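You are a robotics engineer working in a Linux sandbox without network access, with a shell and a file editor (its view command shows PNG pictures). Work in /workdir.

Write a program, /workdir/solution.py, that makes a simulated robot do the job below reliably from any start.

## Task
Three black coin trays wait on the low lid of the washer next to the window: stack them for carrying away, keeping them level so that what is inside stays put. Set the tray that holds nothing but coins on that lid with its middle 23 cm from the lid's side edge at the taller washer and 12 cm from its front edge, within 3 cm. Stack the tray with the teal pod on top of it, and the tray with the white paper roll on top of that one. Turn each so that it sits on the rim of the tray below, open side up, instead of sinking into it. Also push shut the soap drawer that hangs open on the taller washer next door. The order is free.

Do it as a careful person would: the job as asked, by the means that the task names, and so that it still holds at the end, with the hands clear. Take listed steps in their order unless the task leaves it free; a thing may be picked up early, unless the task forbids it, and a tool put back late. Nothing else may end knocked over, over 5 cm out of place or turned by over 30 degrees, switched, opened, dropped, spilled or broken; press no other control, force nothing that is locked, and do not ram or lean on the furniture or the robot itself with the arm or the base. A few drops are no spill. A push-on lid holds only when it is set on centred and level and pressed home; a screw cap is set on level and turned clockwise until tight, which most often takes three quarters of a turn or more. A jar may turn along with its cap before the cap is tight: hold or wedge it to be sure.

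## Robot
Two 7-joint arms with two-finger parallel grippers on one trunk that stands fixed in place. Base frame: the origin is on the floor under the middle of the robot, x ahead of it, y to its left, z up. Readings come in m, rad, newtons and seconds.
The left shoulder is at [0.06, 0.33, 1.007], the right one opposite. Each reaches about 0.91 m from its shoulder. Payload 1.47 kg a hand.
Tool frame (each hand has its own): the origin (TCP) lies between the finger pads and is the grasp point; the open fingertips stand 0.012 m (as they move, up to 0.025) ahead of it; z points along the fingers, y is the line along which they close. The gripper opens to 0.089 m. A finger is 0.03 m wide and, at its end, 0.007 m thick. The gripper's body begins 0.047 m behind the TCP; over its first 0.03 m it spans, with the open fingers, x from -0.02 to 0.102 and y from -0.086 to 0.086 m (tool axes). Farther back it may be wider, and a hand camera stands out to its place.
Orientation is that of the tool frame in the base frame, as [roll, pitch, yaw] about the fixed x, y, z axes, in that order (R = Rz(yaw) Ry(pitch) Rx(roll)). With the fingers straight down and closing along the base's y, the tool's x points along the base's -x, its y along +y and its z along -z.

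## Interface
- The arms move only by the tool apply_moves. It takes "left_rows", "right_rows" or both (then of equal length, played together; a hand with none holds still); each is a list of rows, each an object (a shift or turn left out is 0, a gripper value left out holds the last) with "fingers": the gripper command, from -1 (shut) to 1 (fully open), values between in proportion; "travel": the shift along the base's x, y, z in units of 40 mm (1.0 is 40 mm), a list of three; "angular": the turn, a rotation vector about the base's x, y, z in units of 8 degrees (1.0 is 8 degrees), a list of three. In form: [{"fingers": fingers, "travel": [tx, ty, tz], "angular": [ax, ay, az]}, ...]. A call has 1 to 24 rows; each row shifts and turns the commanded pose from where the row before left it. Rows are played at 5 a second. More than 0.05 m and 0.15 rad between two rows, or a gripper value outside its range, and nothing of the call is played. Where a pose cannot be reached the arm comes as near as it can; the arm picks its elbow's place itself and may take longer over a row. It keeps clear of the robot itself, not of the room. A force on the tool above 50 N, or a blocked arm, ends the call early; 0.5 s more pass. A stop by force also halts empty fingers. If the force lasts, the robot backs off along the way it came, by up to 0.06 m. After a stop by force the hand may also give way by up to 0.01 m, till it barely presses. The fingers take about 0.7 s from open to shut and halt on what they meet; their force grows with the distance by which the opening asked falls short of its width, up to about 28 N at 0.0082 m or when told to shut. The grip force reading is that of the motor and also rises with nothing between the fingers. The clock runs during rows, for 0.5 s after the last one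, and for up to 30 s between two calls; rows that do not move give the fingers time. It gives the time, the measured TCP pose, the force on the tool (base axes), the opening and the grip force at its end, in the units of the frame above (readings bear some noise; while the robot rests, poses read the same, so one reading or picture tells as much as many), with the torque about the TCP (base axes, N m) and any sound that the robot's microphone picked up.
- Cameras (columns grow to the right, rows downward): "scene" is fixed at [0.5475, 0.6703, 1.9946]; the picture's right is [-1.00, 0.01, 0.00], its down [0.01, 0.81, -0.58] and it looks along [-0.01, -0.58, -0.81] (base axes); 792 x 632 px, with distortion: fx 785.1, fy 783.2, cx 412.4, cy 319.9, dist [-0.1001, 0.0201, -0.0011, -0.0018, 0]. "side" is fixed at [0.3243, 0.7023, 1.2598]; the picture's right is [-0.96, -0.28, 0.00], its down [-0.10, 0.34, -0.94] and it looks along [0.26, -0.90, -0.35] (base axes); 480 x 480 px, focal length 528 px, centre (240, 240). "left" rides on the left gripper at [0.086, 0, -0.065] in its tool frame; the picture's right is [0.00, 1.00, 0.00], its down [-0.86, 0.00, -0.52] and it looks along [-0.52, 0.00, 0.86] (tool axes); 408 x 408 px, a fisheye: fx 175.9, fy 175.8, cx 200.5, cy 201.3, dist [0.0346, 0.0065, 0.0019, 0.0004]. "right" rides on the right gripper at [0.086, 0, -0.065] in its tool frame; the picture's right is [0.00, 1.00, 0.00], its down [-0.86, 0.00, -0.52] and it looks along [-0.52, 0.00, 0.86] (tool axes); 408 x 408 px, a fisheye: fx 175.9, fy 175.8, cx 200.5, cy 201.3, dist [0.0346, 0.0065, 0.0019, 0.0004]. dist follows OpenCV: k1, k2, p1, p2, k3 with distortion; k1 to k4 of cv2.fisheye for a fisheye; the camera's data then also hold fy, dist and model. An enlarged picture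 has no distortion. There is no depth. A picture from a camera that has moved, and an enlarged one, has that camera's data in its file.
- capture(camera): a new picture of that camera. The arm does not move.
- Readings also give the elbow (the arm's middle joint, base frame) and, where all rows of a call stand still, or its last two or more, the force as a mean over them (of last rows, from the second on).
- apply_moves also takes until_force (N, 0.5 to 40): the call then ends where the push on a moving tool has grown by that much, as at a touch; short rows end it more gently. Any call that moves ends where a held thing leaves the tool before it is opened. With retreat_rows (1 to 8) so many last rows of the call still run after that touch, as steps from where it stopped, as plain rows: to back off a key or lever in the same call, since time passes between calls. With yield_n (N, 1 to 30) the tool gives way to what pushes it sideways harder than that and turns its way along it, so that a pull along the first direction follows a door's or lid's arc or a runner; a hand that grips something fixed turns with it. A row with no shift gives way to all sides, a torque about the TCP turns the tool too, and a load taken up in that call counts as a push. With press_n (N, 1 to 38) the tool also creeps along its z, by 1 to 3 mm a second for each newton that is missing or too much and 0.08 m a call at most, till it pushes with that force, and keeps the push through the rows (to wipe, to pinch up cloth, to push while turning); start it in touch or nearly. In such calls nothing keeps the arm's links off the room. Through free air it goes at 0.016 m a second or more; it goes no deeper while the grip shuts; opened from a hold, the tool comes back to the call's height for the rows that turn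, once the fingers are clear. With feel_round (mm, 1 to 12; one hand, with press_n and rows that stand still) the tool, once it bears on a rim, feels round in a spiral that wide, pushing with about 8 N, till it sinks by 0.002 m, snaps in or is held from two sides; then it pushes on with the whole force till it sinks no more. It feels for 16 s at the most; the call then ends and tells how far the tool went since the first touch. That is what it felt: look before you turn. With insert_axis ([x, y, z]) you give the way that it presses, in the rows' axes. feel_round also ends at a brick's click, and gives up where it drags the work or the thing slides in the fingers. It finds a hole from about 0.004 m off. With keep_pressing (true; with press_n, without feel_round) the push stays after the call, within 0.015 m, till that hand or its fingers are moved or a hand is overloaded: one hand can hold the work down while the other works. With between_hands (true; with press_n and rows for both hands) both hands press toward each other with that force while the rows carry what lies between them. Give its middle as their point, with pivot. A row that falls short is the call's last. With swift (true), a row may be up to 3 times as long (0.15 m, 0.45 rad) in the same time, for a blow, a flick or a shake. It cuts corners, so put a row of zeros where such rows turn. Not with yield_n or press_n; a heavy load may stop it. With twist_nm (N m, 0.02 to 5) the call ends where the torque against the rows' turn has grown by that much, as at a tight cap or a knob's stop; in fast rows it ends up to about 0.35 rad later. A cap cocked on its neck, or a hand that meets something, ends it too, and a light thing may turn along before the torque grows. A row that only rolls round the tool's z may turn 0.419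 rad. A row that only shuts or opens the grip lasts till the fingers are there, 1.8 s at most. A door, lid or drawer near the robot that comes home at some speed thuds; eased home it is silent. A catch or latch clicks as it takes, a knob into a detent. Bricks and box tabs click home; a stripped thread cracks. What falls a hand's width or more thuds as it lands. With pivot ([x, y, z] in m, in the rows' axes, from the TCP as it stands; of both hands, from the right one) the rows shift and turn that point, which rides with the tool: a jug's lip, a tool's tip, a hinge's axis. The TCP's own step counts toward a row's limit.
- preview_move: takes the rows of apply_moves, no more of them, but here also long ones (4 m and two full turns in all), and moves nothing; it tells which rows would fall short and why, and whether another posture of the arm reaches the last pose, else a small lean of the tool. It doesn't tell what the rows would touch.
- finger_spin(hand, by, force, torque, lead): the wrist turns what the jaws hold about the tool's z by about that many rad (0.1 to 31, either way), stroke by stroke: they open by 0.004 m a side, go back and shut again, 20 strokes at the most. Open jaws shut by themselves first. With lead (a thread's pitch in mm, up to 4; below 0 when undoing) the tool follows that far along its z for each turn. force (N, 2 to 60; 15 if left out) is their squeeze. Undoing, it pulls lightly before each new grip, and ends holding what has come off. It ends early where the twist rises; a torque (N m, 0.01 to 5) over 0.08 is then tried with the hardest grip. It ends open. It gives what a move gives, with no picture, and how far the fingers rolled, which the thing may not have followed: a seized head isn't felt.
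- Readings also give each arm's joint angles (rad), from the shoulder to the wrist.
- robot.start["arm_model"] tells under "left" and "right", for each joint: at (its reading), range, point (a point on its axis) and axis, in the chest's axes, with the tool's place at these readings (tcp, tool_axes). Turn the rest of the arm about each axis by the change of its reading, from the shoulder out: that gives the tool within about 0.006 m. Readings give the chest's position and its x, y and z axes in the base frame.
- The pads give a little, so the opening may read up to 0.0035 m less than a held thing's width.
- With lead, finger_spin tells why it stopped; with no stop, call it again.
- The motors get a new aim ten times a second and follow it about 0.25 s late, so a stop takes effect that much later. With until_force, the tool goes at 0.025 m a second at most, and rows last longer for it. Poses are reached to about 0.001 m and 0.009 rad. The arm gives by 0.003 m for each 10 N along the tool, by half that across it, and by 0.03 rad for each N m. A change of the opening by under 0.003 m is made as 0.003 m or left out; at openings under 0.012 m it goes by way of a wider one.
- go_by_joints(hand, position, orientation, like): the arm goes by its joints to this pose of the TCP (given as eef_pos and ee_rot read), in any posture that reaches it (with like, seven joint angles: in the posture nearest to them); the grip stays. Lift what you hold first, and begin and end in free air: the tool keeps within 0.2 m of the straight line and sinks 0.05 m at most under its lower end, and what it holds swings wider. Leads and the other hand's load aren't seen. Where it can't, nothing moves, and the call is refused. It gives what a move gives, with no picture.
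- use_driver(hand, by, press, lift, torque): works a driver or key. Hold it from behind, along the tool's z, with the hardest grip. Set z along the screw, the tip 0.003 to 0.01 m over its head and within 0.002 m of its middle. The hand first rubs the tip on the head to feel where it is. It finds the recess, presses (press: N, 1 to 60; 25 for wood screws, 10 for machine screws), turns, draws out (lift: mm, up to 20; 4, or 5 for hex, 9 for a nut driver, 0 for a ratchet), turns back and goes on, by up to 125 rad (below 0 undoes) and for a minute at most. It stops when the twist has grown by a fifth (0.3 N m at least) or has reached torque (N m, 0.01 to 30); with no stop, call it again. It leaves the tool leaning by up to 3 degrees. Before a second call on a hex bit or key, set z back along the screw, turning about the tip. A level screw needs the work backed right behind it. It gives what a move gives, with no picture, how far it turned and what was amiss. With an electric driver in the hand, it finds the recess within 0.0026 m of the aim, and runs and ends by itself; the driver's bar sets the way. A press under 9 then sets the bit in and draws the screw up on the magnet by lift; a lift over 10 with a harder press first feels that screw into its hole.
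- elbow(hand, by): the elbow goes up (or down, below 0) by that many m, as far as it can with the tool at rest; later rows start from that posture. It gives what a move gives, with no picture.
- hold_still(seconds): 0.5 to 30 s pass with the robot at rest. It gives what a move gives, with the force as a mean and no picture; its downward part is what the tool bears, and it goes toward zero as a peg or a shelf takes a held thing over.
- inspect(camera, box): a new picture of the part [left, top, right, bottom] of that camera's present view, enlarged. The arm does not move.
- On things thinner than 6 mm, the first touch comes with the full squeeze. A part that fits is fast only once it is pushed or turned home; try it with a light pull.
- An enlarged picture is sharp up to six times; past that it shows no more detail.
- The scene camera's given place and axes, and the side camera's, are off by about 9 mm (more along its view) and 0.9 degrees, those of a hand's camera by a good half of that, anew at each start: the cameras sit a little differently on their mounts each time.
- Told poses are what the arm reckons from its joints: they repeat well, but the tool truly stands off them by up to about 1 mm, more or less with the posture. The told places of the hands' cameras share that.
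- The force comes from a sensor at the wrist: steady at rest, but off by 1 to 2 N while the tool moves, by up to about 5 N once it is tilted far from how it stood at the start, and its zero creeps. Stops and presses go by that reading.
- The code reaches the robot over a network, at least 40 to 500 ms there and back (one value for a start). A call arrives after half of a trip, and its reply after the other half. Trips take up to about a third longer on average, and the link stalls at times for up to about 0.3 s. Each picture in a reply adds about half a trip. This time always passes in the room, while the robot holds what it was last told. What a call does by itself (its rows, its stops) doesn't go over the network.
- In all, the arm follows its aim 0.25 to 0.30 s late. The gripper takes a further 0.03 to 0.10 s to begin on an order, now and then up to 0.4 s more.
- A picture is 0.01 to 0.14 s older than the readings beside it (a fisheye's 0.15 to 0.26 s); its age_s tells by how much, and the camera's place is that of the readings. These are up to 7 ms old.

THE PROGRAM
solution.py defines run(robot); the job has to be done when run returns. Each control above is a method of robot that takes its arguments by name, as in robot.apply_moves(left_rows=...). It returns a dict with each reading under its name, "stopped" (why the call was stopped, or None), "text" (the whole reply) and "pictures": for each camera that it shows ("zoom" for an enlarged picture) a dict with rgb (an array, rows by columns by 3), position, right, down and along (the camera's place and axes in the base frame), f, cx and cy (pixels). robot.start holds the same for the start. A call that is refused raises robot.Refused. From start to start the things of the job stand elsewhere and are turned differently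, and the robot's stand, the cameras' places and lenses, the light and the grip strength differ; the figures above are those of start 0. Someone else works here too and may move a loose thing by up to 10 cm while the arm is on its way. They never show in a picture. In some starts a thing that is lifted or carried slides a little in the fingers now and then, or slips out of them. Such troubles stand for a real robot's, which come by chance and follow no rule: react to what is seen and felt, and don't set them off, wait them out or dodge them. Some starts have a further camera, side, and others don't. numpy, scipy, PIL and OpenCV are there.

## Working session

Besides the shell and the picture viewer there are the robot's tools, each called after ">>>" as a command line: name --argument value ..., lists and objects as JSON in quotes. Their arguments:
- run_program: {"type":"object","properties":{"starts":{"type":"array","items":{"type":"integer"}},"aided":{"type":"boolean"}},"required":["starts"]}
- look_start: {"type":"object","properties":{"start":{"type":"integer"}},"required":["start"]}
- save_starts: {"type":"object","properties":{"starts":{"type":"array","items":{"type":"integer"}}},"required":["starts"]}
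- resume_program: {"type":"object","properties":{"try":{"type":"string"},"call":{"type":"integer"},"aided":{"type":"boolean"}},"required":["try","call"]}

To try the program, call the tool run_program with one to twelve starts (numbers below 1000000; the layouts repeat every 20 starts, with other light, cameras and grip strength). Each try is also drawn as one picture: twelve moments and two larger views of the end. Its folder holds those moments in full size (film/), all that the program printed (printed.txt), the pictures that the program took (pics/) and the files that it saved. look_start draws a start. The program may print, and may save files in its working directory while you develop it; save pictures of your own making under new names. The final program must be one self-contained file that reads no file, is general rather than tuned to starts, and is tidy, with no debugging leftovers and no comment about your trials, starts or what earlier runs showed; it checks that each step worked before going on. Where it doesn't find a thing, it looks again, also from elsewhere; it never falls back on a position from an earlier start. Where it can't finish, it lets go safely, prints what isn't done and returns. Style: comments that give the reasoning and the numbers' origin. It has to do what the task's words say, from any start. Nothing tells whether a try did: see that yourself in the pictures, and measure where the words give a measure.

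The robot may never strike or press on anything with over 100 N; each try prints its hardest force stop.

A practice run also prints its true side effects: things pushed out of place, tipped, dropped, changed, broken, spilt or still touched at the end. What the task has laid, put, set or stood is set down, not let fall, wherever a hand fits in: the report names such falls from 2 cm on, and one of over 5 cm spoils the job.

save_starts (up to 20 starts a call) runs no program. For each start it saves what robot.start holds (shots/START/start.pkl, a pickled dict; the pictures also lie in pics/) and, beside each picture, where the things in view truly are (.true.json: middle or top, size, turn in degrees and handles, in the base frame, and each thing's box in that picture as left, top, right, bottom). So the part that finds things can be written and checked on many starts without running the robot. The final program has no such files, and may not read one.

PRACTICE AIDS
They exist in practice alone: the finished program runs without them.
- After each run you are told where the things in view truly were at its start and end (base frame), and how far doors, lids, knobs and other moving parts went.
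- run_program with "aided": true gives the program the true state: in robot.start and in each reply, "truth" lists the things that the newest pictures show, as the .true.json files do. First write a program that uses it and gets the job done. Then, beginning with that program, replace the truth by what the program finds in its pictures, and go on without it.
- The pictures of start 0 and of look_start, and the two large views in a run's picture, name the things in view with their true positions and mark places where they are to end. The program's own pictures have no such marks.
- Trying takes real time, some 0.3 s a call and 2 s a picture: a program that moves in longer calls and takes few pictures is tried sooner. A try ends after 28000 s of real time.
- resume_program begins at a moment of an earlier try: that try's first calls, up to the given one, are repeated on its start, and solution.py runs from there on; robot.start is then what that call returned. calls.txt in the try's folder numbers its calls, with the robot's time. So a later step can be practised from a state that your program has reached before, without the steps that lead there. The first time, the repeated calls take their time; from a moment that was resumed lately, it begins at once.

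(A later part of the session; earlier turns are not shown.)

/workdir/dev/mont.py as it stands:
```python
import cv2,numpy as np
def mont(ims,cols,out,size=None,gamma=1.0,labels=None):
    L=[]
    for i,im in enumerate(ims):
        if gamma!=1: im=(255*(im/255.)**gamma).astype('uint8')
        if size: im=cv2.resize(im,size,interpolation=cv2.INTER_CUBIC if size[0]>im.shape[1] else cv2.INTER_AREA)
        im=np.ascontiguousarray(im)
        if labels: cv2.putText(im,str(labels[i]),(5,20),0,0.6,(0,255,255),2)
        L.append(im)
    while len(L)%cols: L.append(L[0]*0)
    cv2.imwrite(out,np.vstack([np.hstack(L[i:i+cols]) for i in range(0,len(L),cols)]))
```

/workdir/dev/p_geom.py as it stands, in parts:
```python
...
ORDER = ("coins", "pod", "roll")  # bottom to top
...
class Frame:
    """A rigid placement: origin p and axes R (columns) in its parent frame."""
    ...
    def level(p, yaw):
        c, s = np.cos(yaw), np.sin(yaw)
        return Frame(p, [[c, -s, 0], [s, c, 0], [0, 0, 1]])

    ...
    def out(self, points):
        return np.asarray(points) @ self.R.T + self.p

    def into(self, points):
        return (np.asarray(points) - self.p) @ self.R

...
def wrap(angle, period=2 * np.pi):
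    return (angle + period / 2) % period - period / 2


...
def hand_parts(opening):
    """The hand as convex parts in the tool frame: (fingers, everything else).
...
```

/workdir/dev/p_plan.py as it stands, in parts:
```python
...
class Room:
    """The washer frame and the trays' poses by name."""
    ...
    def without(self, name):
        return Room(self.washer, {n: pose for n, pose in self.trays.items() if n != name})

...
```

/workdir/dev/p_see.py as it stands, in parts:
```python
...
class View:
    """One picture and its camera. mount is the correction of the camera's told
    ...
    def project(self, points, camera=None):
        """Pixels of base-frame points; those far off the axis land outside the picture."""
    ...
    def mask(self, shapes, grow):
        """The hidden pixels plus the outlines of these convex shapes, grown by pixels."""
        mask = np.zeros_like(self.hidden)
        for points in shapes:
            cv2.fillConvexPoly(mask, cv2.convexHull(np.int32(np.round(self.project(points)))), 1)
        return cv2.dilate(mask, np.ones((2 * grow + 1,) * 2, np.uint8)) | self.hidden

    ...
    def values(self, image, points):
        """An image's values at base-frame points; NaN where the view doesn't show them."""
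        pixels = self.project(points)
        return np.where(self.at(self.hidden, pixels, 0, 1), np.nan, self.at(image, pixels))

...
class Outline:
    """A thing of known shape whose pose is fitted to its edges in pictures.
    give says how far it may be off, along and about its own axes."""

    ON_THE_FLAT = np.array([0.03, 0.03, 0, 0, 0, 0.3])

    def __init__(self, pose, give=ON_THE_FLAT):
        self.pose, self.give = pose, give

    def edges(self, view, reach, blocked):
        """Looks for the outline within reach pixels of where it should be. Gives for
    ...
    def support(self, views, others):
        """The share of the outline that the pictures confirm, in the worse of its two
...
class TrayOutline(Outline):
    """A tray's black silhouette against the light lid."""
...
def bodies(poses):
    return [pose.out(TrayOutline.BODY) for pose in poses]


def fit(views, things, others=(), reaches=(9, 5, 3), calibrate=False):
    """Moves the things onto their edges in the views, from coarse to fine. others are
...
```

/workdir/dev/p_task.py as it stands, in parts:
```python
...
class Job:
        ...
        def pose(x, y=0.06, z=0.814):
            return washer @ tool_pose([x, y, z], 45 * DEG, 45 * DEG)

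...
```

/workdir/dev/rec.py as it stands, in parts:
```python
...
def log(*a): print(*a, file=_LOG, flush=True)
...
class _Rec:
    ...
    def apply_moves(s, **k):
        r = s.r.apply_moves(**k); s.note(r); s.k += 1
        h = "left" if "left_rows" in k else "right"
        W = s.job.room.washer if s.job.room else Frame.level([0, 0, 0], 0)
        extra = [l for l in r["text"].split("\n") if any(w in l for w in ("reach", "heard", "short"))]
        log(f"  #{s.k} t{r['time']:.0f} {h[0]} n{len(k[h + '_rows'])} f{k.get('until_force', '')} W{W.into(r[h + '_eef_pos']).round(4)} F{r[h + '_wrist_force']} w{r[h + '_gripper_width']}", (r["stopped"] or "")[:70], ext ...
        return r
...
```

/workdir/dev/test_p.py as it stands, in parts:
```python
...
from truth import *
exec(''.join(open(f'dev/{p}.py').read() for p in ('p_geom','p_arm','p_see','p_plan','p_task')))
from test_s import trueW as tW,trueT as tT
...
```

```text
truly, at the end (base frame, m): washer 1 coin tray middle [0.475, -0.472, 0.933], turned -135.0 degrees; washer 4 lid top [0.41, -0.566, 0.905], turned -135.0 degrees; washer 2 coin tray middle [0.478, -0.466, 0.989], turned 135.0 degrees; washer 3 coin tray middle [0.478, -0.465, 1.045], turned -134.0 degrees; washer 3 soap drawer middle [0.646, -0.211, 0.794], slid to -0.0 (shut 0.0, open 0.15); quarter middle [0.437, -0.447, 1.022], turned 75.0 degrees; dollar coin middle [0.459, -0.424, 1.022], turned -49.0 degrees; ticket roll middle [0.478, -0.465, 1.051], turned -134.0 degrees; quarter middle [0.457, -0.466, 1.022], turned -77.0 degrees; quarter middle [0.479, -0.444, 1.022], turned 21.0 degrees; dollar coin middle [0.457, -0.465, 0.966], turned -171.0 degrees; quarter middle [0.497, -0.506, 1.022], turned -150.0 degrees; detergent pod middle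 [0.456, -0.487, 0.976], turned 135.0 degrees; quarter middle [0.477, -0.445, 0.966], turned 155.0 degrees; quarter middle [0.496, -0.425, 0.966], turned 168.0 degrees; quarter middle [0.498, -0.467, 0.966], turned 37.0 degrees
truly, parts that move: washer 3 soap drawer slides from 0 (shut) to 150 (open) mm: 100 at the start, 0 to 100 on the way, -0 at the end; washer 4 start key slides from 0 (shut) to 3 (open) mm: -0 at the start, -0 to -0 on the way, -0 at the end; washer 4 cold key slides from 0 (shut) to 3 (open) mm: -0 at the start, -0 to -0 on the way, -0 at the end; washer 4 soap drawer slides from 0 (shut) to 150 (open) mm: 0 at the start, 0 to 0 on the way, 0 at the end; washer 4 stop key slides from 0 (shut) to 3 (open) mm: -0 at the start, -0 to -0 on the way, -0 at the end; washer 3 stop key slides from 0 (shut) to 3 (open) mm: -0 at the start, -0 to -0 on the way, -0 at the end; washer 3 start key slides from 0 (shut) to 3 (open) mm: -0 at the start, -0 to -0 on the way, -0 at the end; washer 3 rinse key slides from 0 (shut) to 3 (open) mm: -0 at the start, -0 to -0 on the way, -0 at the end
Looking again: the coins tray is not between the fingers
Looking again: the pod tray is not between the fingers
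Looking again: the roll tray is not between the fingers
Done.

start 105: the program ran to its end; ended at 157 s after 89 calls; force stops 0; side effects: none; picture: runs/009_start105/film.png
truly, at the start (base frame, m): washer 1 coin tray middle [0.691, 0.093, 0.933], turned -90.0 degrees; washer 4 lid top [0.69, -0.161, 0.905], turned -90.0 degrees; washer 2 coin tray middle [0.68, -0.17, 0.933], turned -90.0 degrees; washer 3 coin tray middle [0.68, -0.32, 0.933], turned -90.0 degrees; washer 3 soap drawer middle [0.506, 0.257, 0.794], slid to 0.1 (shut 0.0, open 0.15); dollar coin middle [0.638, -0.154, 0.91], turned 17.0 degrees; quarter middle [0.638, -0.186, 0.91], turned -57.0 degrees; washer 3 stop key middle [0.557, 0.385, 0.934], slid to -0.0 (shut 0.0, open 0.003); dollar coin middle [0.649, 0.108, 0.91], turned -108.0 degrees; quarter middle [0.666, -0.155, 0.91], turned 172.0 degrees; quarter middle [0.666, -0.185, 0.91], turned -70.0 degrees; quarter middle [0.649, 0.078, 0.91], turned -108.0 degrees; dollar coin middle [0.638, -0.304, 0.91], turned -5.0 degrees; quarter middle [0.677, 0.109, 0.91], turned 62.0 degrees; washer 3 start key middle [0.557, 0.435, 0.934], slid to -0.0 (shut 0.0, open 0.003); quarter middle [0.694, -0.154, 0.91], turned 147.0 degrees
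truly, at the end (base frame, m): washer 1 coin tray middle [0.669, -0.049, 0.933], turned -90.0 degrees; washer 4 lid top [0.69, -0.161, 0.905], turned -90.0 degrees; washer 2 coin tray middle [0.668, -0.045, 0.989], turned 1.0 degrees; washer 3 coin tray middle [0.668, -0.048, 1.045], turned -89.0 degrees; washer 3 soap drawer middle [0.606, 0.257, 0.794], slid to -0.0 (shut 0.0, open 0.15); washer 3 cold key middle [0.561, 0.594, 0.959], slid to -0.0 (shut 0.0, open 0.003); washer 3 warm key middle [0.561, 0.628, 0.959], slid to -0.0 (shut 0.0, open 0.003); washer 3 hot key middle [0.561, 0.662, 0.959], slid to -0.0 (shut 0.0, open 0.003); washer 3 quick key middle [0.556, 0.594, 0.927], slid to -0.0 (shut 0.0, open 0.003); washer 3 gentle key middle [0.556, 0.628, 0.927], slid to -0.0 (shut 0.0, open 0.003); washer 3 rinse key middle [0.556, 0.56, 0.927], slid to -0.0 (shut 0.0, open 0.003); washer 3 normal key middle [0.556, 0.662, 0.927], slid to -0.0 (shut 0.0, open 0.003); washer 3 start key middle [0.557, 0.435, 0.934], slid to -0.0 (shut 0.0, open 0.003); sliding window middle [0.164, -0.67, 1.423], slid to 0.0 (shut 0.0, open 0.55); washer 3 stop key middle [0.557, 0.385, 0.934], slid to -0.0 (shut 0.0, open 0.003); washer 3 vault lock middle [0.59, 0.775, 0.93], turned to 0.0 degrees (shut 0.0, open 90.0)
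truly, parts that move: washer 3 soap drawer slides from 0 (shut) to 150 (open) mm: 100 at the start, -0 to 100 on the way, -0 at the end; washer 3 stop key slides from 0 (shut) to 3 (open) mm: -0 at the start, -0 to -0 on the way, -0 at the end; washer 3 start key slides from 0 (shut) to 3 (open) mm: -0 at the start, -0 to -0 on the way, -0 at the end; washer 3 cold key slides from 0 (shut) to 3 (open) mm: -0 at the start, -0 to -0 on the way, -0 at the end; washer 3 warm key slides from 0 (shut) to 3 (open) mm: -0 at the start, -0 to -0 on the way, -0 at the end; washer 3 hot key slides from 0 (shut) to 3 (open) mm: -0 at the start, -0 to -0 on the way, -0 at the end; washer 3 quick key slides from 0 (shut) to 3 (open) mm: -0 at the start, -0 to -0 on the way, -0 at the end; washer 3 gentle key slides from 0 (shut) to 3 (open) mm: -0 at the start, -0 to -0 on the way, -0 at the end
Done.

start 106: the program ran to its end; ended at 186 s after 89 calls; force stops 0; side effects: none; picture: runs/009_start106/film.png
truly, at the start (base frame, m): washer 1 coin tray middle [0.517, -0.419, 0.933], turned -135.0 degrees; washer 4 lid top [0.374, -0.602, 0.905], turned -135.0 degrees; washer 2 coin tray middle [0.361, -0.601, 0.933], turned -135.0 degrees; washer 3 coin tray middle [0.255, -0.707, 0.933], turned -135.0 degrees; washer 3 soap drawer middle [0.54, -0.176, 0.794], slid to 0.1 (shut 0.0, open 0.15); quarter middle [0.477, -0.4, 0.91], turned -153.0 degrees; dollar coin middle [0.342, -0.56, 0.91], turned -28.0 degrees; quarter middle [0.496, -0.421, 0.91], turned 12.0 degrees; quarter middle [0.362, -0.58, 0.91], turned 127.0 degrees; dollar coin middle [0.498, -0.379, 0.91], turned -153.0 degrees; dollar coin middle [0.516, -0.44, 0.91], turned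 59.0 degrees; quarter middle [0.32, -0.583, 0.91], turned -102.0 degrees; quarter middle [0.518, -0.398, 0.91], turned 17.0 degrees; quarter middle [0.382, -0.6, 0.91], turned 102.0 degrees; detergent pod middle [0.382, -0.622, 0.92], turned -135.0 degrees; quarter middle [0.34, -0.602, 0.91], turned -115.0 degrees
truly, at the end (base frame, m): washer 1 coin tray middle [0.438, -0.507, 0.933], turned -135.0 degrees; washer 4 lid top [0.374, -0.602, 0.905], turned -135.0 degrees; washer 2 coin tray middle [0.436, -0.506, 0.989], turned 135.0 degrees; washer 3 coin tray middle [0.44, -0.506, 1.045], turned -135.0 degrees; washer 3 soap drawer middle [0.611, -0.246, 0.794], slid to -0.0 (shut 0.0, open 0.15); dollar coin middle [0.422, -0.465, 1.022], turned -50.0 degrees; quarter middle [0.399, -0.488, 1.022], turned 75.0 degrees; ticket roll middle [0.44, -0.506, 1.051], turned -135.0 degrees; quarter middle [0.455, -0.464, 0.966], turned 168.0 degrees; quarter middle [0.436, -0.485, 0.966], turned 155.0 degrees; quarter middle [0.48, -0.525, 1.022], turned 76.0 degrees; quarter middle [0.458, -0.548, 1.022], turned -151.0 degrees; detergent pod middle [0.415, -0.527, 0.976], turned 135.0 degrees; quarter middle [0.457, -0.506, 0.966], turned 37.0 degrees; dollar coin middle [0.477, -0.487, 0.966], turned -118.0 degrees; dollar coin middle [0.419, -0.466, 0.91], turned -153.0 degrees
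truly, parts that move: washer 3 soap drawer slides from 0 (shut) to 150 (open) mm: 100 at the start, -0 to 100 on the way, -0 at the end; washer 4 cold key slides from 0 (shut) to 3 (open) mm: -0 at the start, -0 to -0 on the way, -0 at the end; washer 4 warm key slides from 0 (shut) to 3 (open) mm: -0 at the start, -0 to -0 on the way, -0 at the end; washer 4 soap drawer slides from 0 (shut) to 150 (open) mm: 0 at the start, 0 to 0 on the way, 0 at the end; washer 3 stop key slides from 0 (shut) to 3 (open) mm: -0 at the start, -0 to -0 on the way, -0 at the end; washer 3 start key slides from 0 (shut) to 3 (open) mm: -0 at the start, -0 to -0 on the way, -0 at the end; washer 3 rinse key slides from 0 (shut) to 3 (open) mm: -0 at the start, -0 to -0 on the way, -0 at the end; washer 3 door turns from 0 (shut) to 112 (open) degrees: 0 at the start, 0 to 0 on the way, 0 at the end
Done.

start 107: the program ran to its end; ended at 492 s after 246 calls; force stops 0; side effects: washer tray is still touched; picture: runs/009_start107/film.png
truly, at the start (base frame, m): washer 1 coin tray middle [0.692, 0.046, 0.933], turned -90.0 degrees; washer 4 lid top [0.69, -0.211, 0.905], turned -90.0 degrees; washer 2 coin tray middle [0.68, -0.22, 0.933], turned -90.0 degrees; washer 3 coin tray middle [0.68, -0.37, 0.933], turned -90.0 degrees; washer 3 soap drawer middle [0.506, 0.207, 0.794], slid to 0.1 (shut 0.0, open 0.15); washer 3 stop key middle [0.557, 0.335, 0.934], slid to -0.0 (shut 0.0, open 0.003); washer 3 start key middle [0.557, 0.385, 0.934], slid to -0.0 (shut 0.0, open 0.003); dollar coin middle [0.706, 0.03, 0.91], turned 104.0 degrees
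truly, at the end (base frame, m): washer 1 coin tray middle [0.67, -0.1, 0.933], turned -90.0 degrees; washer 4 lid top [0.69, -0.211, 0.905], turned -90.0 degrees; washer 2 coin tray middle [0.315, -0.348, 1.188], turned -86.0 degrees; washer 3 coin tray middle [0.68, -0.37, 0.933], turned -90.0 degrees; washer 3 soap drawer middle [0.606, 0.207, 0.794], slid to -0.0 (shut 0.0, open 0.15); quarter middle [0.304, -0.361, 1.167], turned -67.0 degrees; quarter middle [0.304, -0.333, 1.167], turned -167.0 degrees; dollar coin middle [0.326, -0.356, 1.157], turned -23.0 degrees; dollar coin middle [0.284, -0.344, 1.177], turned 37.0 degrees; detergent pod middle [0.34, -0.337, 1.161]; quarter middle [0.284, -0.37, 1.176], turned -41.0 degrees; washer 3 hot key middle [0.561, 0.612, 0.959], slid to -0.0 (shut 0.0, open 0.003); washer 3 warm key middle [0.561, 0.578, 0.959], slid to -0.0 (shut 0.0, open 0.003); washer 3 cold key middle [0.561, 0.544, 0.959], slid to -0.0 (shut 0.0, open 0.003); washer 3 normal key middle [0.556, 0.612, 0.927], slid to -0.0 (shut 0.0, open 0.003); washer 3 gentle key middle [0.556, 0.578, 0.927], slid to -0.0 (shut 0.0, open 0.003)
truly, parts that move: washer 3 soap drawer slides from 0 (shut) to 150 (open) mm: 100 at the start, 0 to 100 on the way, -0 at the end; washer 3 stop key slides from 0 (shut) to 3 (open) mm: -0 at the start, -0 to -0 on the way, -0 at the end; washer 3 start key slides from 0 (shut) to 3 (open) mm: -0 at the start, -0 to -0 on the way, -0 at the end; washer 3 hot key slides from 0 (shut) to 3 (open) mm: -0 at the start, -0 to -0 on the way, -0 at the end; washer 3 warm key slides from 0 (shut) to 3 (open) mm: -0 at the start, -0 to -0 on the way, -0 at the end; washer 3 cold key slides from 0 (shut) to 3 (open) mm: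 -0 at the start, -0 to -0 on the way, -0 at the end; washer 3 normal key slides from 0 (shut) to 3 (open) mm: -0 at the start, -0 to -0 on the way, -0 at the end; washer 3 gentle key slides from 0 (shut) to 3 (open) mm: -0 at the start, -0 to -0 on the way, -0 at the end
Looking again: the pod tray slid in the fingers
Looking again: the pod tray slid in the fingers
Looking again: the pod tray slid in the fingers
Looking again: the pod tray slid in the fingers
Looking again: the pod tray slid in the fingers
Looking again: the pod tray slid in the fingers
Looking again: the pod tray slid in the fingers
Looking again: the pod tray slid in the fingers
Looking again: the pod tray is not between the fingers
Looking again: the pod tray slipped out of the fingers
Gave up stacking the trays: the three trays are not all to be seen standing upright.
Not done: stacking the trays

start 108: the program ran to its end; ended at 205 s after 117 calls; force stops 0; side effects: none; picture: runs/009_start108/film.png
truly, at the start (base frame, m): washer 1 coin tray middle [0.679, 0.157, 0.933], turned -90.0 degrees; washer 4 lid top [0.69, -0.111, 0.905], turned -90.0 degrees; washer 2 coin tray middle [0.68, -0.12, 0.933], turned -90.0 degrees; washer 3 coin tray middle [0.68, -0.27, 0.933], turned -90.0 degrees; washer 3 soap drawer middle [0.506, 0.307, 0.794], slid to 0.1 (shut 0.0, open 0.15); quarter middle [0.638, -0.136, 0.91], turned -57.0 degrees; dollar coin middle [0.638, -0.104, 0.91], turned 17.0 degrees; dollar coin middle [0.638, -0.254, 0.91], turned -5.0 degrees; quarter middle [0.666, -0.135, 0.91], turned -70.0 degrees; quarter middle [0.666, -0.105, 0.91], turned 172.0 degrees; washer 3 stop key middle [0.557, 0.435, 0.934], slid to -0.0 (shut 0.0, open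 0.003); quarter middle [0.638, -0.286, 0.91], turned 120.0 degrees; dollar coin middle [0.637, 0.172, 0.91], turned -108.0 degrees; ticket roll middle [0.68, -0.27, 0.939], turned -90.0 degrees; quarter middle [0.637, 0.142, 0.91], turned -108.0 degrees
truly, at the end (base frame, m): washer 1 coin tray middle [0.669, 0.0, 0.933], turned -91.0 degrees; washer 4 lid top [0.69, -0.111, 0.905], turned -90.0 degrees; washer 2 coin tray middle [0.668, 0.0, 0.989], turned 0.0 degrees; washer 3 coin tray middle [0.667, 0.001, 1.045], turned -90.0 degrees; washer 3 soap drawer middle [0.606, 0.307, 0.794], slid to -0.0 (shut 0.0, open 0.15); washer 3 cold key middle [0.561, 0.644, 0.959], slid to -0.0 (shut 0.0, open 0.003); washer 3 warm key middle [0.561, 0.678, 0.959], slid to -0.0 (shut 0.0, open 0.003); washer 3 hot key middle [0.561, 0.712, 0.959], slid to -0.0 (shut 0.0, open 0.003); washer 3 rinse key middle [0.556, 0.61, 0.927], slid to -0.0 (shut 0.0, open 0.003); washer 3 quick key middle [0.556, 0.644, 0.927], slid to -0.0 (shut 0.0, open 0.003); washer 3 gentle key middle [0.556, 0.678, 0.927], slid to -0.0 (shut 0.0, open 0.003); sliding window middle [0.164, -0.62, 1.423], slid to 0.0 (shut 0.0, open 0.55); washer 3 start key middle [0.557, 0.485, 0.934], slid to -0.0 (shut 0.0, open 0.003); washer 3 normal key middle [0.556, 0.712, 0.927], slid to -0.0 (shut 0.0, open 0.003); washer 3 stop key middle [0.557, 0.435, 0.934], slid to -0.0 (shut 0.0, open 0.003)
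truly, parts that move: washer 3 soap drawer slides from 0 (shut) to 150 (open) mm: 100 at the start, 0 to 100 on the way, -0 at the end; washer 3 stop key slides from 0 (shut) to 3 (open) mm: -0 at the start, -0 to -0 on the way, -0 at the end; washer 3 cold key slides from 0 (shut) to 3 (open) mm: -0 at the start, -0 to -0 on the way, -0 at the end; washer 3 warm key slides from 0 (shut) to 3 (open) mm: -0 at the start, -0 to -0 on the way, -0 at the end; washer 3 hot key slides from 0 (shut) to 3 (open) mm: -0 at the start, -0 to -0 on the way, -0 at the end; washer 3 rinse key slides from 0 (shut) to 3 (open) mm: -0 at the start, -0 to -0 on the way, -0 at the end; washer 3 quick key slides from 0 (shut) to 3 (open) mm: -0 at the start, -0 to -0 on the way, -0 at the end; washer 3 gentle key slides from 0 (shut) to 3 (open) mm: -0 at the start, -0 to -0 on the way, -0 at the end
Looking again: the roll tray is not between the fingers
Looking again: the roll tray slipped out of the fingers
Done.

start 109: the program ran to its end; ended at 192 s after 92 calls; force stops 0; side effects: none; picture: runs/009_start109/film.png
truly, at the start (base frame, m): washer 1 coin tray middle [0.535, -0.447, 0.933], turned -135.0 degrees; washer 4 lid top [0.374, -0.602, 0.905], turned -135.0 degrees; washer 2 coin tray middle [0.361, -0.601, 0.933], turned -135.0 degrees; washer 3 coin tray middle [0.255, -0.707, 0.933], turned -135.0 degrees; washer 3 soap drawer middle [0.54, -0.176, 0.794], slid to 0.1 (shut 0.0, open 0.15); quarter middle [0.362, -0.58, 0.91], turned 127.0 degrees; quarter middle [0.537, -0.426, 0.91], turned 17.0 degrees; quarter middle [0.32, -0.583, 0.91], turned -102.0 degrees; dollar coin middle [0.534, -0.469, 0.91], turned 59.0 degrees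; quarter middle [0.382, -0.6, 0.91], turned 102.0 degrees; quarter middle [0.34, -0.602, 0.91], turned -115.0 degrees; quarter middle [0.556, -0.446, 0.91], turned -125.0 degrees; detergent pod middle [0.382, -0.622, 0.92], turned -135.0 degrees; dollar coin middle [0.36, -0.622, 0.91], turned -81.0 degrees; washer 4 cold key middle [0.633, -0.571, 0.996], slid to -0.0 (shut 0.0, open 0.003); washer 4 rinse key middle [0.606, -0.591, 0.964], slid to -0.0 (shut 0.0, open 0.003)
truly, at the end (base frame, m): washer 1 coin tray middle [0.439, -0.509, 0.933], turned -135.0 degrees; washer 4 lid top [0.374, -0.602, 0.905], turned -135.0 degrees; washer 2 coin tray middle [0.441, -0.51, 0.989], turned 135.0 degrees; washer 3 coin tray middle [0.441, -0.508, 1.045], turned -134.0 degrees; washer 3 soap drawer middle [0.611, -0.246, 0.794], slid to -0.0 (shut 0.0, open 0.15); dollar coin middle [0.423, -0.467, 1.022], turned -49.0 degrees; quarter middle [0.4, -0.49, 1.022], turned 75.0 degrees; ticket roll middle [0.442, -0.507, 1.051], turned -134.0 degrees; quarter middle [0.459, -0.469, 0.966], turned 168.0 degrees; quarter middle [0.441, -0.489, 0.966], turned 155.0 degrees; quarter middle [0.483, -0.525, 1.022], turned 77.0 degrees; dollar coin middle [0.421, -0.509, 0.966], turned -170.0 degrees; quarter middle [0.46, -0.548, 1.022], turned -150.0 degrees; detergent pod middle [0.421, -0.532, 0.976], turned 136.0 degrees; quarter middle [0.462, -0.511, 0.966], turned 38.0 degrees; dollar coin middle [0.482, -0.491, 0.966], turned -117.0 degrees
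truly, parts that move: washer 3 soap drawer slides from 0 (shut) to 150 (open) mm: 100 at the start, 0 to 100 on the way, -0 at the end; washer 4 cold key slides from 0 (shut) to 3 (open) mm: -0 at the start, -0 to -0 on the way, -0 at the end; washer 4 rinse key slides from 0 (shut) to 3 (open) mm: -0 at the start, -0 to -0 on the way, -0 at the end; washer 4 warm key slides from 0 (shut) to 3 (open) mm: -0 at the start, -0 to -0 on the way, -0 at the end; washer 4 hot key slides from 0 (shut) to 3 (open) mm: -0 at the start, -0 to -0 on the way, -0 at the end; washer 4 quick key slides from 0 (shut) to 3 (open) mm: -0 at the start, -0 to -0 on the way, -0 at the end; washer 4 stop key slides from 0 (shut) to 3 (open) mm: -0 at the start, -0 to -0 on the way, -0 at the end; washer 4 soap drawer slides from 0 (shut) to 150 (open) mm: 0 at the start, 0 to 0 on the way, 0 at the end
Done.

start 110: the program ran to its end; ended at 240 s after 121 calls; force stops 0; side effects: none; picture: runs/009_start110/film.png
truly, at the start (base frame, m): washer 1 coin tray middle [0.61, -0.348, 0.933], turned -135.0 degrees; washer 4 lid top [0.41, -0.566, 0.905], turned -135.0 degrees; washer 2 coin tray middle [0.396, -0.566, 0.933], turned -135.0 degrees; washer 3 coin tray middle [0.29, -0.672, 0.933], turned -135.0 degrees; washer 3 soap drawer middle [0.575, -0.14, 0.794], slid to 0.1 (shut 0.0, open 0.15); quarter middle [0.397, -0.545, 0.91], turned 127.0 degrees; quarter middle [0.376, -0.566, 0.91], turned -115.0 degrees; washer 3 stop key middle [0.702, -0.086, 0.934], slid to -0.0 (shut 0.0, open 0.003)
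truly, at the end (base frame, m): washer 1 coin tray middle [0.475, -0.473, 0.933], turned -136.0 degrees; washer 4 lid top [0.41, -0.566, 0.905], turned -135.0 degrees; washer 2 coin tray middle [0.476, -0.472, 0.989], turned -46.0 degrees; washer 3 coin tray middle [0.476, -0.471, 1.045], turned -136.0 degrees; washer 3 soap drawer middle [0.646, -0.211, 0.794], slid to -0.0 (shut 0.0, open 0.15); quarter middle [0.435, -0.452, 1.022], turned 73.0 degrees; dollar coin middle [0.459, -0.429, 1.022], turned -51.0 degrees; ticket roll middle [0.476, -0.471, 1.051], turned -136.0 degrees; quarter middle [0.455, -0.472, 1.022], turned -79.0 degrees; quarter middle [0.478, -0.45, 1.022], turned 20.0 degrees; detergent pod middle [0.498, -0.452, 0.976], turned -47.0 degrees; quarter middle [0.435, -0.454, 0.91], turned -154.0 degrees; dollar coin middle [0.456, -0.433, 0.91], turned -154.0 degrees; quarter middle [0.453, -0.475, 0.91], turned 12.0 degrees; washer 4 start key middle [0.553, -0.645, 0.971], slid to -0.0 (shut 0.0, open 0.003); washer 4 cold key middle [0.669, -0.535, 0.996], slid to -0.0 (shut 0.0, open 0.003)
truly, parts that move: washer 3 soap drawer slides from 0 (shut) to 150 (open) mm: 100 at the start, 0 to 100 on the way, -0 at the end; washer 3 stop key slides from 0 (shut) to 3 (open) mm: -0 at the start, -0 to -0 on the way, -0 at the end; washer 4 start key slides from 0 (shut) to 3 (open) mm: -0 at the start, -0 to -0 on the way, -0 at the end; washer 4 cold key slides from 0 (shut) to 3 (open) mm: -0 at the start, -0 to -0 on the way, -0 at the end; washer 4 stop key slides from 0 (shut) to 3 (open) mm: -0 at the start, -0 to -0 on the way, -0 at the end; washer 4 warm key slides from 0 (shut) to 3 (open) mm: -0 at the start, -0 to -0 on the way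, -0 at the end; washer 4 hot key slides from 0 (shut) to 3 (open) mm: -0 at the start, -0 to -0 on the way, -0 at the end; washer 4 quick key slides from 0 (shut) to 3 (open) mm: -0 at the start, -0 to -0 on the way, -0 at the end
Looking again: the coins tray is not between the fingers
Looking again: the pod tray is not between the fingers
Done.

start 112: the program ran to its end; ended at 192 s after 93 calls; force stops 0; side effects: none; picture: runs/009_start112/film.png
truly, at the start (base frame, m): washer 1 coin tray middle [0.493, -0.456, 0.933], turned -135.0 degrees; washer 4 lid top [0.339, -0.637, 0.905], turned -135.0 degrees; washer 2 coin tray middle [0.325, -0.636, 0.933], turned -135.0 degrees; washer 3 coin tray middle [0.219, -0.742, 0.933], turned -135.0 degrees; washer 3 soap drawer middle [0.505, -0.211, 0.794], slid to 0.1 (shut 0.0, open 0.15); washer 3 stop key middle [0.631, -0.157, 0.934], slid to -0.0 (shut 0.0, open 0.003); washer 3 start key middle [0.666, -0.122, 0.934], slid to -0.0 (shut 0.0, open 0.003); quarter middle [0.472, -0.458, 0.91], turned 12.0 degrees; quarter middle [0.494, -0.435, 0.91], turned 17.0 degrees; dollar coin middle [0.492, -0.477, 0.91], turned 59.0 degrees; quarter middle [0.514, -0.455, 0.91], turned -125.0 degrees; quarter middle [0.326, -0.616, 0.91], turned 127.0 degrees; washer 3 rinse key middle [0.754, -0.032, 0.927], slid to -0.0 (shut 0.0, open 0.003); quarter middle [0.305, -0.637, 0.91], turned -115.0 degrees; washer 3 cold key middle [0.782, -0.012, 0.959], slid to -0.0 (shut 0.0, open 0.003); detergent pod middle [0.347, -0.658, 0.92], turned -135.0 degrees
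truly, at the end (base frame, m): washer 1 coin tray middle [0.403, -0.543, 0.933], turned -135.0 degrees; washer 4 lid top [0.339, -0.637, 0.905], turned -135.0 degrees; washer 2 coin tray middle [0.406, -0.542, 0.989], turned 135.0 degrees; washer 3 coin tray middle [0.407, -0.541, 1.045], turned -135.0 degrees; washer 3 soap drawer middle [0.575, -0.282, 0.794], slid to -0.0 (shut 0.0, open 0.15); quarter middle [0.366, -0.523, 1.022], turned 75.0 degrees; ticket roll middle [0.406, -0.542, 1.051], turned -135.0 degrees; quarter middle [0.424, -0.5, 0.966], turned 168.0 degrees; quarter middle [0.405, -0.521, 0.966], turned 155.0 degrees; quarter middle [0.448, -0.56, 1.022], turned 76.0 degrees; dollar coin middle [0.447, -0.523, 0.966], turned -117.0 degrees; quarter middle [0.426, -0.542, 0.966], turned 38.0 degrees; quarter middle [0.407, -0.563, 0.966], turned 12.0 degrees; dollar coin middle [0.384, -0.503, 0.91], turned -153.0 degrees; quarter middle [0.362, -0.524, 0.91], turned -154.0 degrees; quarter middle [0.381, -0.545, 0.91], turned 12.0 degrees
truly, parts that move: washer 3 soap drawer slides from 0 (shut) to 150 (open) mm: 100 at the start, 0 to 100 on the way, -0 at the end; washer 3 stop key slides from 0 (shut) to 3 (open) mm: -0 at the start, -0 to -0 on the way, -0 at the end; washer 3 start key slides from 0 (shut) to 3 (open) mm: -0 at the start, -0 to -0 on the way, -0 at the end; washer 3 rinse key slides from 0 (shut) to 3 (open) mm: -0 at the start, -0 to -0 on the way, -0 at the end; washer 3 cold key slides from 0 (shut) to 3 (open) mm: -0 at the start, -0 to -0 on the way, -0 at the end; washer 4 cold key slides from 0 (shut) to 3 (open) mm: -0 at the start, -0 to -0 on the way, -0 at the end; washer 4 warm key slides from 0 (shut) to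 3 (open) mm: -0 at the start, -0 to -0 on the way, -0 at the end; washer 4 hot key slides from 0 (shut) to 3 (open) mm: -0 at the start, -0 to -0 on the way, -0 at the end
Looking again: the pod tray does not stand where it was set
Done.

start 117: the program ran to its end; ended at 217 s after 129 calls; force stops 0; side effects: none; picture: runs/009_start117/film.png
truly, at the start (base frame, m): washer 1 coin tray middle [0.736, 0.172, 0.933], turned -90.0 degrees; washer 4 lid top [0.74, -0.111, 0.905], turned -90.0 degrees; washer 2 coin tray middle [0.73, -0.12, 0.933], turned -90.0 degrees; washer 3 coin tray middle [0.73, -0.27, 0.933], turned -90.0 degrees; washer 3 soap drawer middle [0.556, 0.307, 0.794], slid to 0.1 (shut 0.0, open 0.15); dollar coin middle [0.688, -0.104, 0.91], turned 17.0 degrees; quarter middle [0.688, -0.136, 0.91], turned -57.0 degrees
truly, at the end (base frame, m): washer 1 coin tray middle [0.718, 0.0, 0.933], turned -110.0 degrees; washer 4 lid top [0.74, -0.111, 0.905], turned -90.0 degrees; washer 2 coin tray middle [0.717, 0.0, 0.989], turned -20.0 degrees; washer 3 coin tray middle [0.718, 0.0, 1.045], turned -110.0 degrees; washer 3 soap drawer middle [0.656, 0.307, 0.794], slid to -0.0 (shut 0.0, open 0.15); sliding window middle [0.214, -0.62, 1.423], slid to 0.0 (shut 0.0, open 0.55); washer 3 cold key middle [0.611, 0.644, 0.959], slid to -0.0 (shut 0.0, open 0.003); washer 3 warm key middle [0.611, 0.678, 0.959], slid to -0.0 (shut 0.0, open 0.003); washer 3 hot key middle [0.611, 0.712, 0.959], slid to -0.0 (shut 0.0, open 0.003); washer 3 rinse key middle [0.606, 0.61, 0.927], slid to -0.0 (shut 0.0, open 0.003); washer 3 quick key middle [0.606, 0.644, 0.927], slid to -0.0 (shut 0.0, open 0.003); washer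 3 gentle key middle [0.606, 0.678, 0.927], slid to -0.0 (shut 0.0, open 0.003); washer 3 normal key middle [0.606, 0.712, 0.927], slid to -0.0 (shut 0.0, open 0.003); washer 3 stop key middle [0.607, 0.435, 0.934], slid to -0.0 (shut 0.0, open 0.003)
truly, parts that move: washer 3 soap drawer slides from 0 (shut) to 150 (open) mm: 100 at the start, 0 to 100 on the way, -0 at the end; washer 3 cold key slides from 0 (shut) to 3 (open) mm: -0 at the start, -0 to -0 on the way, -0 at the end; washer 3 warm key slides from 0 (shut) to 3 (open) mm: -0 at the start, -0 to -0 on the way, -0 at the end; washer 3 hot key slides from 0 (shut) to 3 (open) mm: -0 at the start, -0 to -0 on the way, -0 at the end; washer 3 rinse key slides from 0 (shut) to 3 (open) mm: -0 at the start, -0 to -0 on the way, -0 at the end; washer 3 quick key slides from 0 (shut) to 3 (open) mm: -0 at the start, -0 to -0 on the way, -0 at the end; washer 3 gentle key slides from 0 (shut) to 3 (open) mm: -0 at the start, -0 to -0 on the way, -0 at the end; washer 3 start key slides from 0 (shut) to 3 (open) mm: -0 at the start, -0 to -0 on the way, -0 at the end
Looking again: the pod tray is not between the fingers
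Looking again: the pod tray is not between the fingers
Looking again: the pod tray is not between the fingers
Done.
```

```bash
cd /workdir; cat > dev/al.py <<'E'
import sys,glob,re
for d in sorted(glob.glob(f'runs/{sys.argv[1]}_start*')):
    L=open(d+'/log.txt').read().split('\n'); pic=sup=None
    for l in L:
        if 'PIC' in l: pic=l.split()[1]
        if 'support' in l: sup=l.split()[-1]
        if l.startswith(('STANDS False','HELD None','TRAYS False','washer False')) or 'left the tool' in l: print(d[-3:],pic,sup,l[:90])
E
python dev/al.py 009; grep -h -m1 TRAYS runs/009_start*/log.txt | sed 's/ tilt 0.0\/0//g; s/ *0\. \]/]/g' | cut -c12-175
```

```text
101 05_grasp 0.4 STANDS False coins err [ 0.8 -1.9  0. ] 0.0 tilt 0.0/0
101 15_grasp 0.48 STANDS False coins err [ 0.6 -1.1  0. ] -0.3 tilt 0.0/0
101 20_grasp 0.48 STANDS False coins err [ 0.3 -2.   0. ] -0.3 tilt 0.0/0
101 25_grasp 0.44 STANDS False coins err [ 0.3 -2.   0. ] -0.2 tilt 0.0/0
101 36_grasp 0.49 STANDS False coins err [-0.2 -1.7  0. ] -0.4 tilt 0.0/0
101 53_grasp 0.44 STANDS False coins err [ 0.5 -2.3  0. ] 0.3 tilt 0.0/0
101 58_grasp 0.39 STANDS False coins err [ 0.  -2.1  0. ] 0.1 tilt 0.0/0
101 62_grasp 0.48 STANDS False coins err [ 0.7 -1.6  0. ] -0.2 tilt 0.0/0
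103 04_grasp 0.48 STANDS False coins err [-1.3 -2.3  0. ] -0.4 tilt 0.0/0
104 05_grasp 0.47 STANDS False coins err [1.1 3.1 0. ] -0.1 tilt 0.0/0
104 15_grasp 0.47 STANDS False pod err [1.2 3.2 0. ] 0.3 tilt 0.0/0
104 25_grasp 0.47 STANDS False roll err [0.9 2.8 0. ] 0.7 tilt 0.0/0
104 36_look_over_lid 0.04 TRAYS False Werr [-0.   4.7  0. ] 0.9 [  0.2  -0.3  -2.   -8.7   1.1 -12.9] ['pod err [-3.
107 11_check_hold None HELD None
107 17_check_hold None HELD None
107 23_check_hold None HELD None
107 29_check_hold None HELD None
107 35_check_hold None HELD None
107 47_check_hold None HELD None
107 53_check_hold None HELD None
107 58_grasp 0.48 STANDS False pod err [-1.7 -0.6  0. ] 0.3 tilt 0.0/0
107 63_grasp 0.57   #223 t436 r n9 f W[ 0.1313 -0.358   1.0215] F[-0.8, 0.1, -0.5] w0.0204 stopped in row 8 
107 66_look_over_lid 0.02 TRAYS False Werr [-2.1  0.9  0. ] 0.1 [-5.6 -5.8 10.2  9.1 -4.2 -1.7] ['pod err [ -26.3 -2
107 69_look_over_lid 0.0 TRAYS False Werr [-2.1  0.9  0. ] 0.1 [-5.6 -5.8 10.2  9.1 -4.2 -1.7] ['pod err [  33.6  2
107 72_look_over_lid 0.07 TRAYS False Werr [-2.1  0.9  0. ] 0.1 [-5.6 -5.8 10.2  9.1 -4.2 -1.7] ['pod err [ -56.9 -3
108 15_grasp 0.44 STANDS False roll err [ 0.1 -0.8  0. ] -0.3 tilt 0.0/0
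108 20_grasp 0.68   #85 t154 r n13 f W[ 0.1306 -0.5009  1.0416] F[-0.3, -1.0, 0.2] w0.0 stopped in row 8 (ri
109 21_look_over_lid 0.03 TRAYS False Werr [0.1 1.4 0. ] -0.1 [ 6.   0.2  2.8 -3.4  2.5 11.6] ['coins err [0.8 0.5 0
110 05_grasp 0.48 STANDS False coins err [-0.5  0.8  0. ] 0.2 tilt 0.0/0
110 15_grasp 0.35 STANDS False pod err [0.1 1.2 0. ] 0.1 tilt 0.0/0
110 31_look_over_lid 0.06 TRAYS False Werr [-0.7  2.9  0. ] 0.4 [ 1.2  4.8 12.1 -8.3  2.  -3.9] ['coins err [-0.4  2
112 13_carry 0.47 STANDS False pod err [ 1.2 -0.2  0. ] 0.8 tilt 0.0/0
117 10_grasp 0.47 STANDS False pod err [ 0.3 -0.4  0. ] -0.1 tilt 0.0/0
117 15_grasp 0.39 STANDS False pod err [-0.2 -0.1  0. ] -0.3 tilt 0.0/0
117 20_grasp 0.44 STANDS False pod err [-0.2 -0.1  0. ] -0.1 tilt 0.0/0
Werr [-1.   0.6] 0.0 [ -1.8  -1.7   1.1 -11.5  -0.2   5.4] ['coins err [ 0.3 -1.5] -0.5', 'pod err [-0.5 -0.7] 0.1', 'roll err [-0.8 -0.6] 0.3'] [([0.142, -0.042, 0
Werr [-1.4  0.4] -0.1 [ 5.8  5.4 -1.6 -3.8  1.1 -2.9] ['pod err [-1. -1.  0.] -0.4', 'coins err [ 0. -2.  0.] -0.4', 'roll err [-1.3 -0.5] -0.1'] [([0.131, -0.35, 0
Werr [-2.6  0.5] -0.2 [ 4.  -0.9  9.9 -3.6 -5.8 13.7] ['pod err [-2.  -1.2] -0.1', 'coins err [-1.3 -2.3] -0.4', 'roll err [-2.3 -0.8] 0.1'] [([0.131, -0.351, 0.905
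Werr [-0.   4.7] 0.9 [  0.2  -0.3  -2.   -8.7   1.1 -12.9] ['pod err [1.2 4.6] 0.7', 'coins err [-1.2  4.7] 0.2', 'roll err [2.7 4.2] 0.5'] [([0.129, -0.35, 0.905],
Werr [-3.5  4.6] 0.5 [ -0.2   4.9   0.8  -5.8   1.9 -16.7] ['pod err [-1.3  3.5] 0.3', 'coins err [-3.3  2.] 0.1', 'roll err [0.1 3.5] 0.7'] [([0.131, -0.35, 0.905]
Werr [-4.5  3.6] 0.3 [ 3.9  3.7 -8.   8.6 -4.   0.7] ['coins err [-3.4  0.] 0.2', 'pod err [-2.6  1.9] -0.1', 'roll err [-2.1  2.5] 0.1'] [([0.113, -0.113, 0.905], 
Werr [-2.1  0.9] 0.1 [-5.6 -5.8 10.2  9.1 -4.2 -1.7] ['pod err [-1.3 -0.4] -0.4', 'coins err [-0.8 -1.4] -0.5', 'roll err [-1.2 -0.2] 0.1'] [([0.131, -0.35, 0.905],
Werr [-0.7  1.] -0.1 [  0.9  -1.5   0.8 -14.    3.1  -7.4] ['pod err [ 0.1 -0.6] -0.3', 'coins err [ 0.4 -1.2] -0.4', 'roll err [-0.3 -0.6] -0.1'] [([0.131, -0.351,
Werr [0.1 1.4] -0.1 [ 6.   0.2  2.8 -3.4  2.5 11.6] ['coins err [ 1.8 -1.] -0.2', 'pod err [ 0.4 -0.5] -0.5', 'roll err [-0.2 -1.1] -0.2'] [([0.146, -0.119, 0.905],
Werr [-0.7  2.9] 0.4 [ 1.2  4.8 12.1 -8.3  2.  -3.9] ['coins err [-1.3  2.2] -0.3', 'pod err [-0.1  2.7] 0.0', 'roll err [0.6 1.9] 0.5'] [([0.128, -0.045, 0.905], -
Werr [-0.2  3.8] 0.4 [ 1.4  3.1 -1.   6.5 -1.1  2.6] ['coins err [-0.7  2.7] -0.1', 'pod err [1.4 2.2] 0.3', 'roll err [2.  1.9] 0.5'] [([0.121, -0.104, 0.905], -1)
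Werr [-1.9  0.7] 0.0 [ 1.7 -3.3  0.7 10.8  4.7 -9.1] ['coins err [-0.1 -1.] -0.5', 'pod err [-1.2 -0.2] -0.7', 'roll err [-1.7 -0.] -0.1'] [([0.138, -0.059, 0.905],
```

```bash
cd /workdir; grep -n -A22 "MOVE pod" runs/009_start107/log.txt | cut -c1-190 | tail -32 | head -26
```

```text
341-  #211 t418 r n9 f W[-0.0198 -0.2998  1.1402] F[-0.5, 0.0, -0.4] w0.0888  
342-  PIC 60_look_over_lid
343-  #213 t421 r n9 f W[-0.0205 -0.1301  1.1403] F[-0.1, -0.1, -0.4] w0.0888  
344-  PIC 61_look_over_lid
345-    support Tray 0.92
346-    support Tray 0.94
347-    support Tray 0.81
348-TRAYS True Werr [-2.1  0.9  0. ] 0.1 [-5.6 -5.8 10.2  9.1 -4.2 -1.7] ['pod err [-2.2 -0.1  0. ] 0.5 tilt 0.0/0', 'coins err [-2.1 -0.7  0. ] -0.4 tilt 0.0/0', 'roll err [-2.   0.1  0. ] 
--
350:MOVE pod right [ 0.  0. 38.] h0 l25 -> [ 0.12  -0.231  0.961] 90 cost 0.4
351-  #216 t423 r n3 f W[-0.0205 -0.1302  1.1402] F[-0.1, -0.1, -0.4] w0.0888  
352-  #217 t426 r n11 f W[ 0.1109 -0.356   1.0029] F[-0.5, -0.1, -0.2] w0.0888  
353-  PIC 62_grasp
354-    support Tray 0.73
355-STANDS True pod err [-1.4 -0.4  0. ] 0.5 tilt 0.0/0
356-  #219 t428 r n5 f W[ 0.1319 -0.3573  0.9876] F[-0.6, 0.0, -0.4] w0.0888  
357-  #220 t432 r n8 f6 W[ 0.1314 -0.3571  0.9438] F[-0.6, -0.2, 0.0] w0.0888  
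358-  PIC 63_grasp
359-    support Tray 0.57
360-STANDS True pod err [-1.4 -0.   0. ] 0.7 tilt 0.0/0
361-  #222 t434 r n3 f W[ 0.1314 -0.3572  0.9442] F[-0.7, -0.2, 0.0] w0.076  
362-  #223 t436 r n9 f W[ 0.1313 -0.358   1.0215] F[-0.8, 0.1, -0.5] w0.0204 stopped in row 8 (right hand): the held thing left the tool; the comma 
363-  #224 t442 r n24 f3 W[ 0.1315 -0.3584  0.9736] F[-0.5, 0.0, -0.1] w0.0  
364-  #225 t446 r n17 f3 W[ 0.1314 -0.358   0.9396] F[-0.7, -0.4, 0.8] w0.0  
365-  #226 t452 r n3 f W[ 0.1327 -0.3577  0.9468] F[-0.9, -0.6, 9.9] w0.0372  
366-  #227 t454 r n5 f W[ 0.1313 -0.3582  0.9993] F[-0.6, -0.3, -1.6] w0.0372  
```

```bash
cd /workdir; cat > dev/off.py <<'E'
import sys,time,glob,pickle,re; sys.path.insert(0,'dev')
from mont import mont
exec(''.join(open(f'dev/{p}.py').read() for p in ('p_geom','p_arm','p_see','p_plan','p_task')))
def trueW(T):
    lid = T["washer 4 lid"]; W = Frame.level([0, 0, 0], np.radians(lid["yaw"] + 90)); W.p = np.array([*lid["top"][:2], 0]) + W.R @ [-0.14, 0.340, 0]; return W
def trueT(T,n):
    t=T.get(f"washer {ORDER.index(n)+1} coin tray"); return t and Frame.level(np.array(t["centre"])-[0,0,0.028],np.radians(t["yaw"]+90))
def load(f,mount=None):
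    d=pickle.load(open(f,'rb')); h=d['hand']; st=d['state']; p=d['pictures'][h]
    v=View(p,d['mount'].copy() if mount is None else mount); v.tool=Frame(st[h+"_eef_pos"],Rotation.from_euler("xyz",st[h+"_ee_rot"]).as_matrix())
    v.opening=st[h+"_gripper_width"]; v.rgb=p['rgb']; v.T=d['T']; v.hand=h; v.f=f
    hide(v)
    v.room=d['room'] and Room(Frame(*d['room'][0]),{n:Frame(*x) for n,x in d['room'][1].items()}); return v
def hide(v):
    f,r=hand_parts(v.opening); v.hidden=v.mask([v.tool.out(x) for x in f+r[:3]],4)
def err(a,b): return np.r_[b.into(a.p)*1000,np.degrees(wrap(a.yaw-b.yaw,np.pi))]
def draw(v,things,others=(),k=2,reach=4):
    im=cv2.resize((255*(v.rgb[...,::-1]/255.)**0.7).astype('uint8'),None,fx=k,fy=k,interpolation=cv2.INTER_CUBIC); h=cv2.resize(v.hidden,None,fx=k,fy=k,interpolation=0)>0; im[h]=im[h]//2+np.uint8([0,0,40])
    for t in things:
        rest=[u.pose for u in things if u is not t and isinstance(u,TrayOutline)]
        p,d,f,n=t.edges(v,reach,v.mask([*others,*bodies(rest)],2)); u=v.project(t.pose.out(p))
        for a,b in zip(u,f):
            ok=np.linalg.norm(a-b)<1.5
            cv2.circle(im,tuple(np.int32(np.round(a*k+(k-1)/2))),2,(0,255,0) if ok else (0,0,255),-1)
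            if not ok and not np.isnan(b[0]): cv2.circle(im,tuple(np.int32(np.round(b*k+(k-1)/2))),1,(0,255,255),-1)
    return im
def P(run,start,n): return glob.glob(f'runs/{run}_start{start}/{n:02d}_*.pkl')[0]
E
cat > dev/v1.py <<'E'
import sys; sys.path.insert(0,'dev')
from off import *
ims=[];L=[]
for s,n,name in [(101,5,'coins'),(101,15,'coins'),(104,15,'pod'),(107,11,'pod'),(110,15,'pod'),(112,13,'pod')]:
    v=load(P('009',s,n)); t=TrayOutline(trueT(v.T,name)); o=bodies(v.room.without(name).trays.values()); fit([v],[t],o,(7,3))
    ims.append(draw(v,[t],o)); L.append(f'{s} {n} {t.support([v],o)}'[:12])
mont(ims,3,'dev/m0.png',size=(640,640),labels=L)
E
python dev/v1.py
```

```text
(no output)
```

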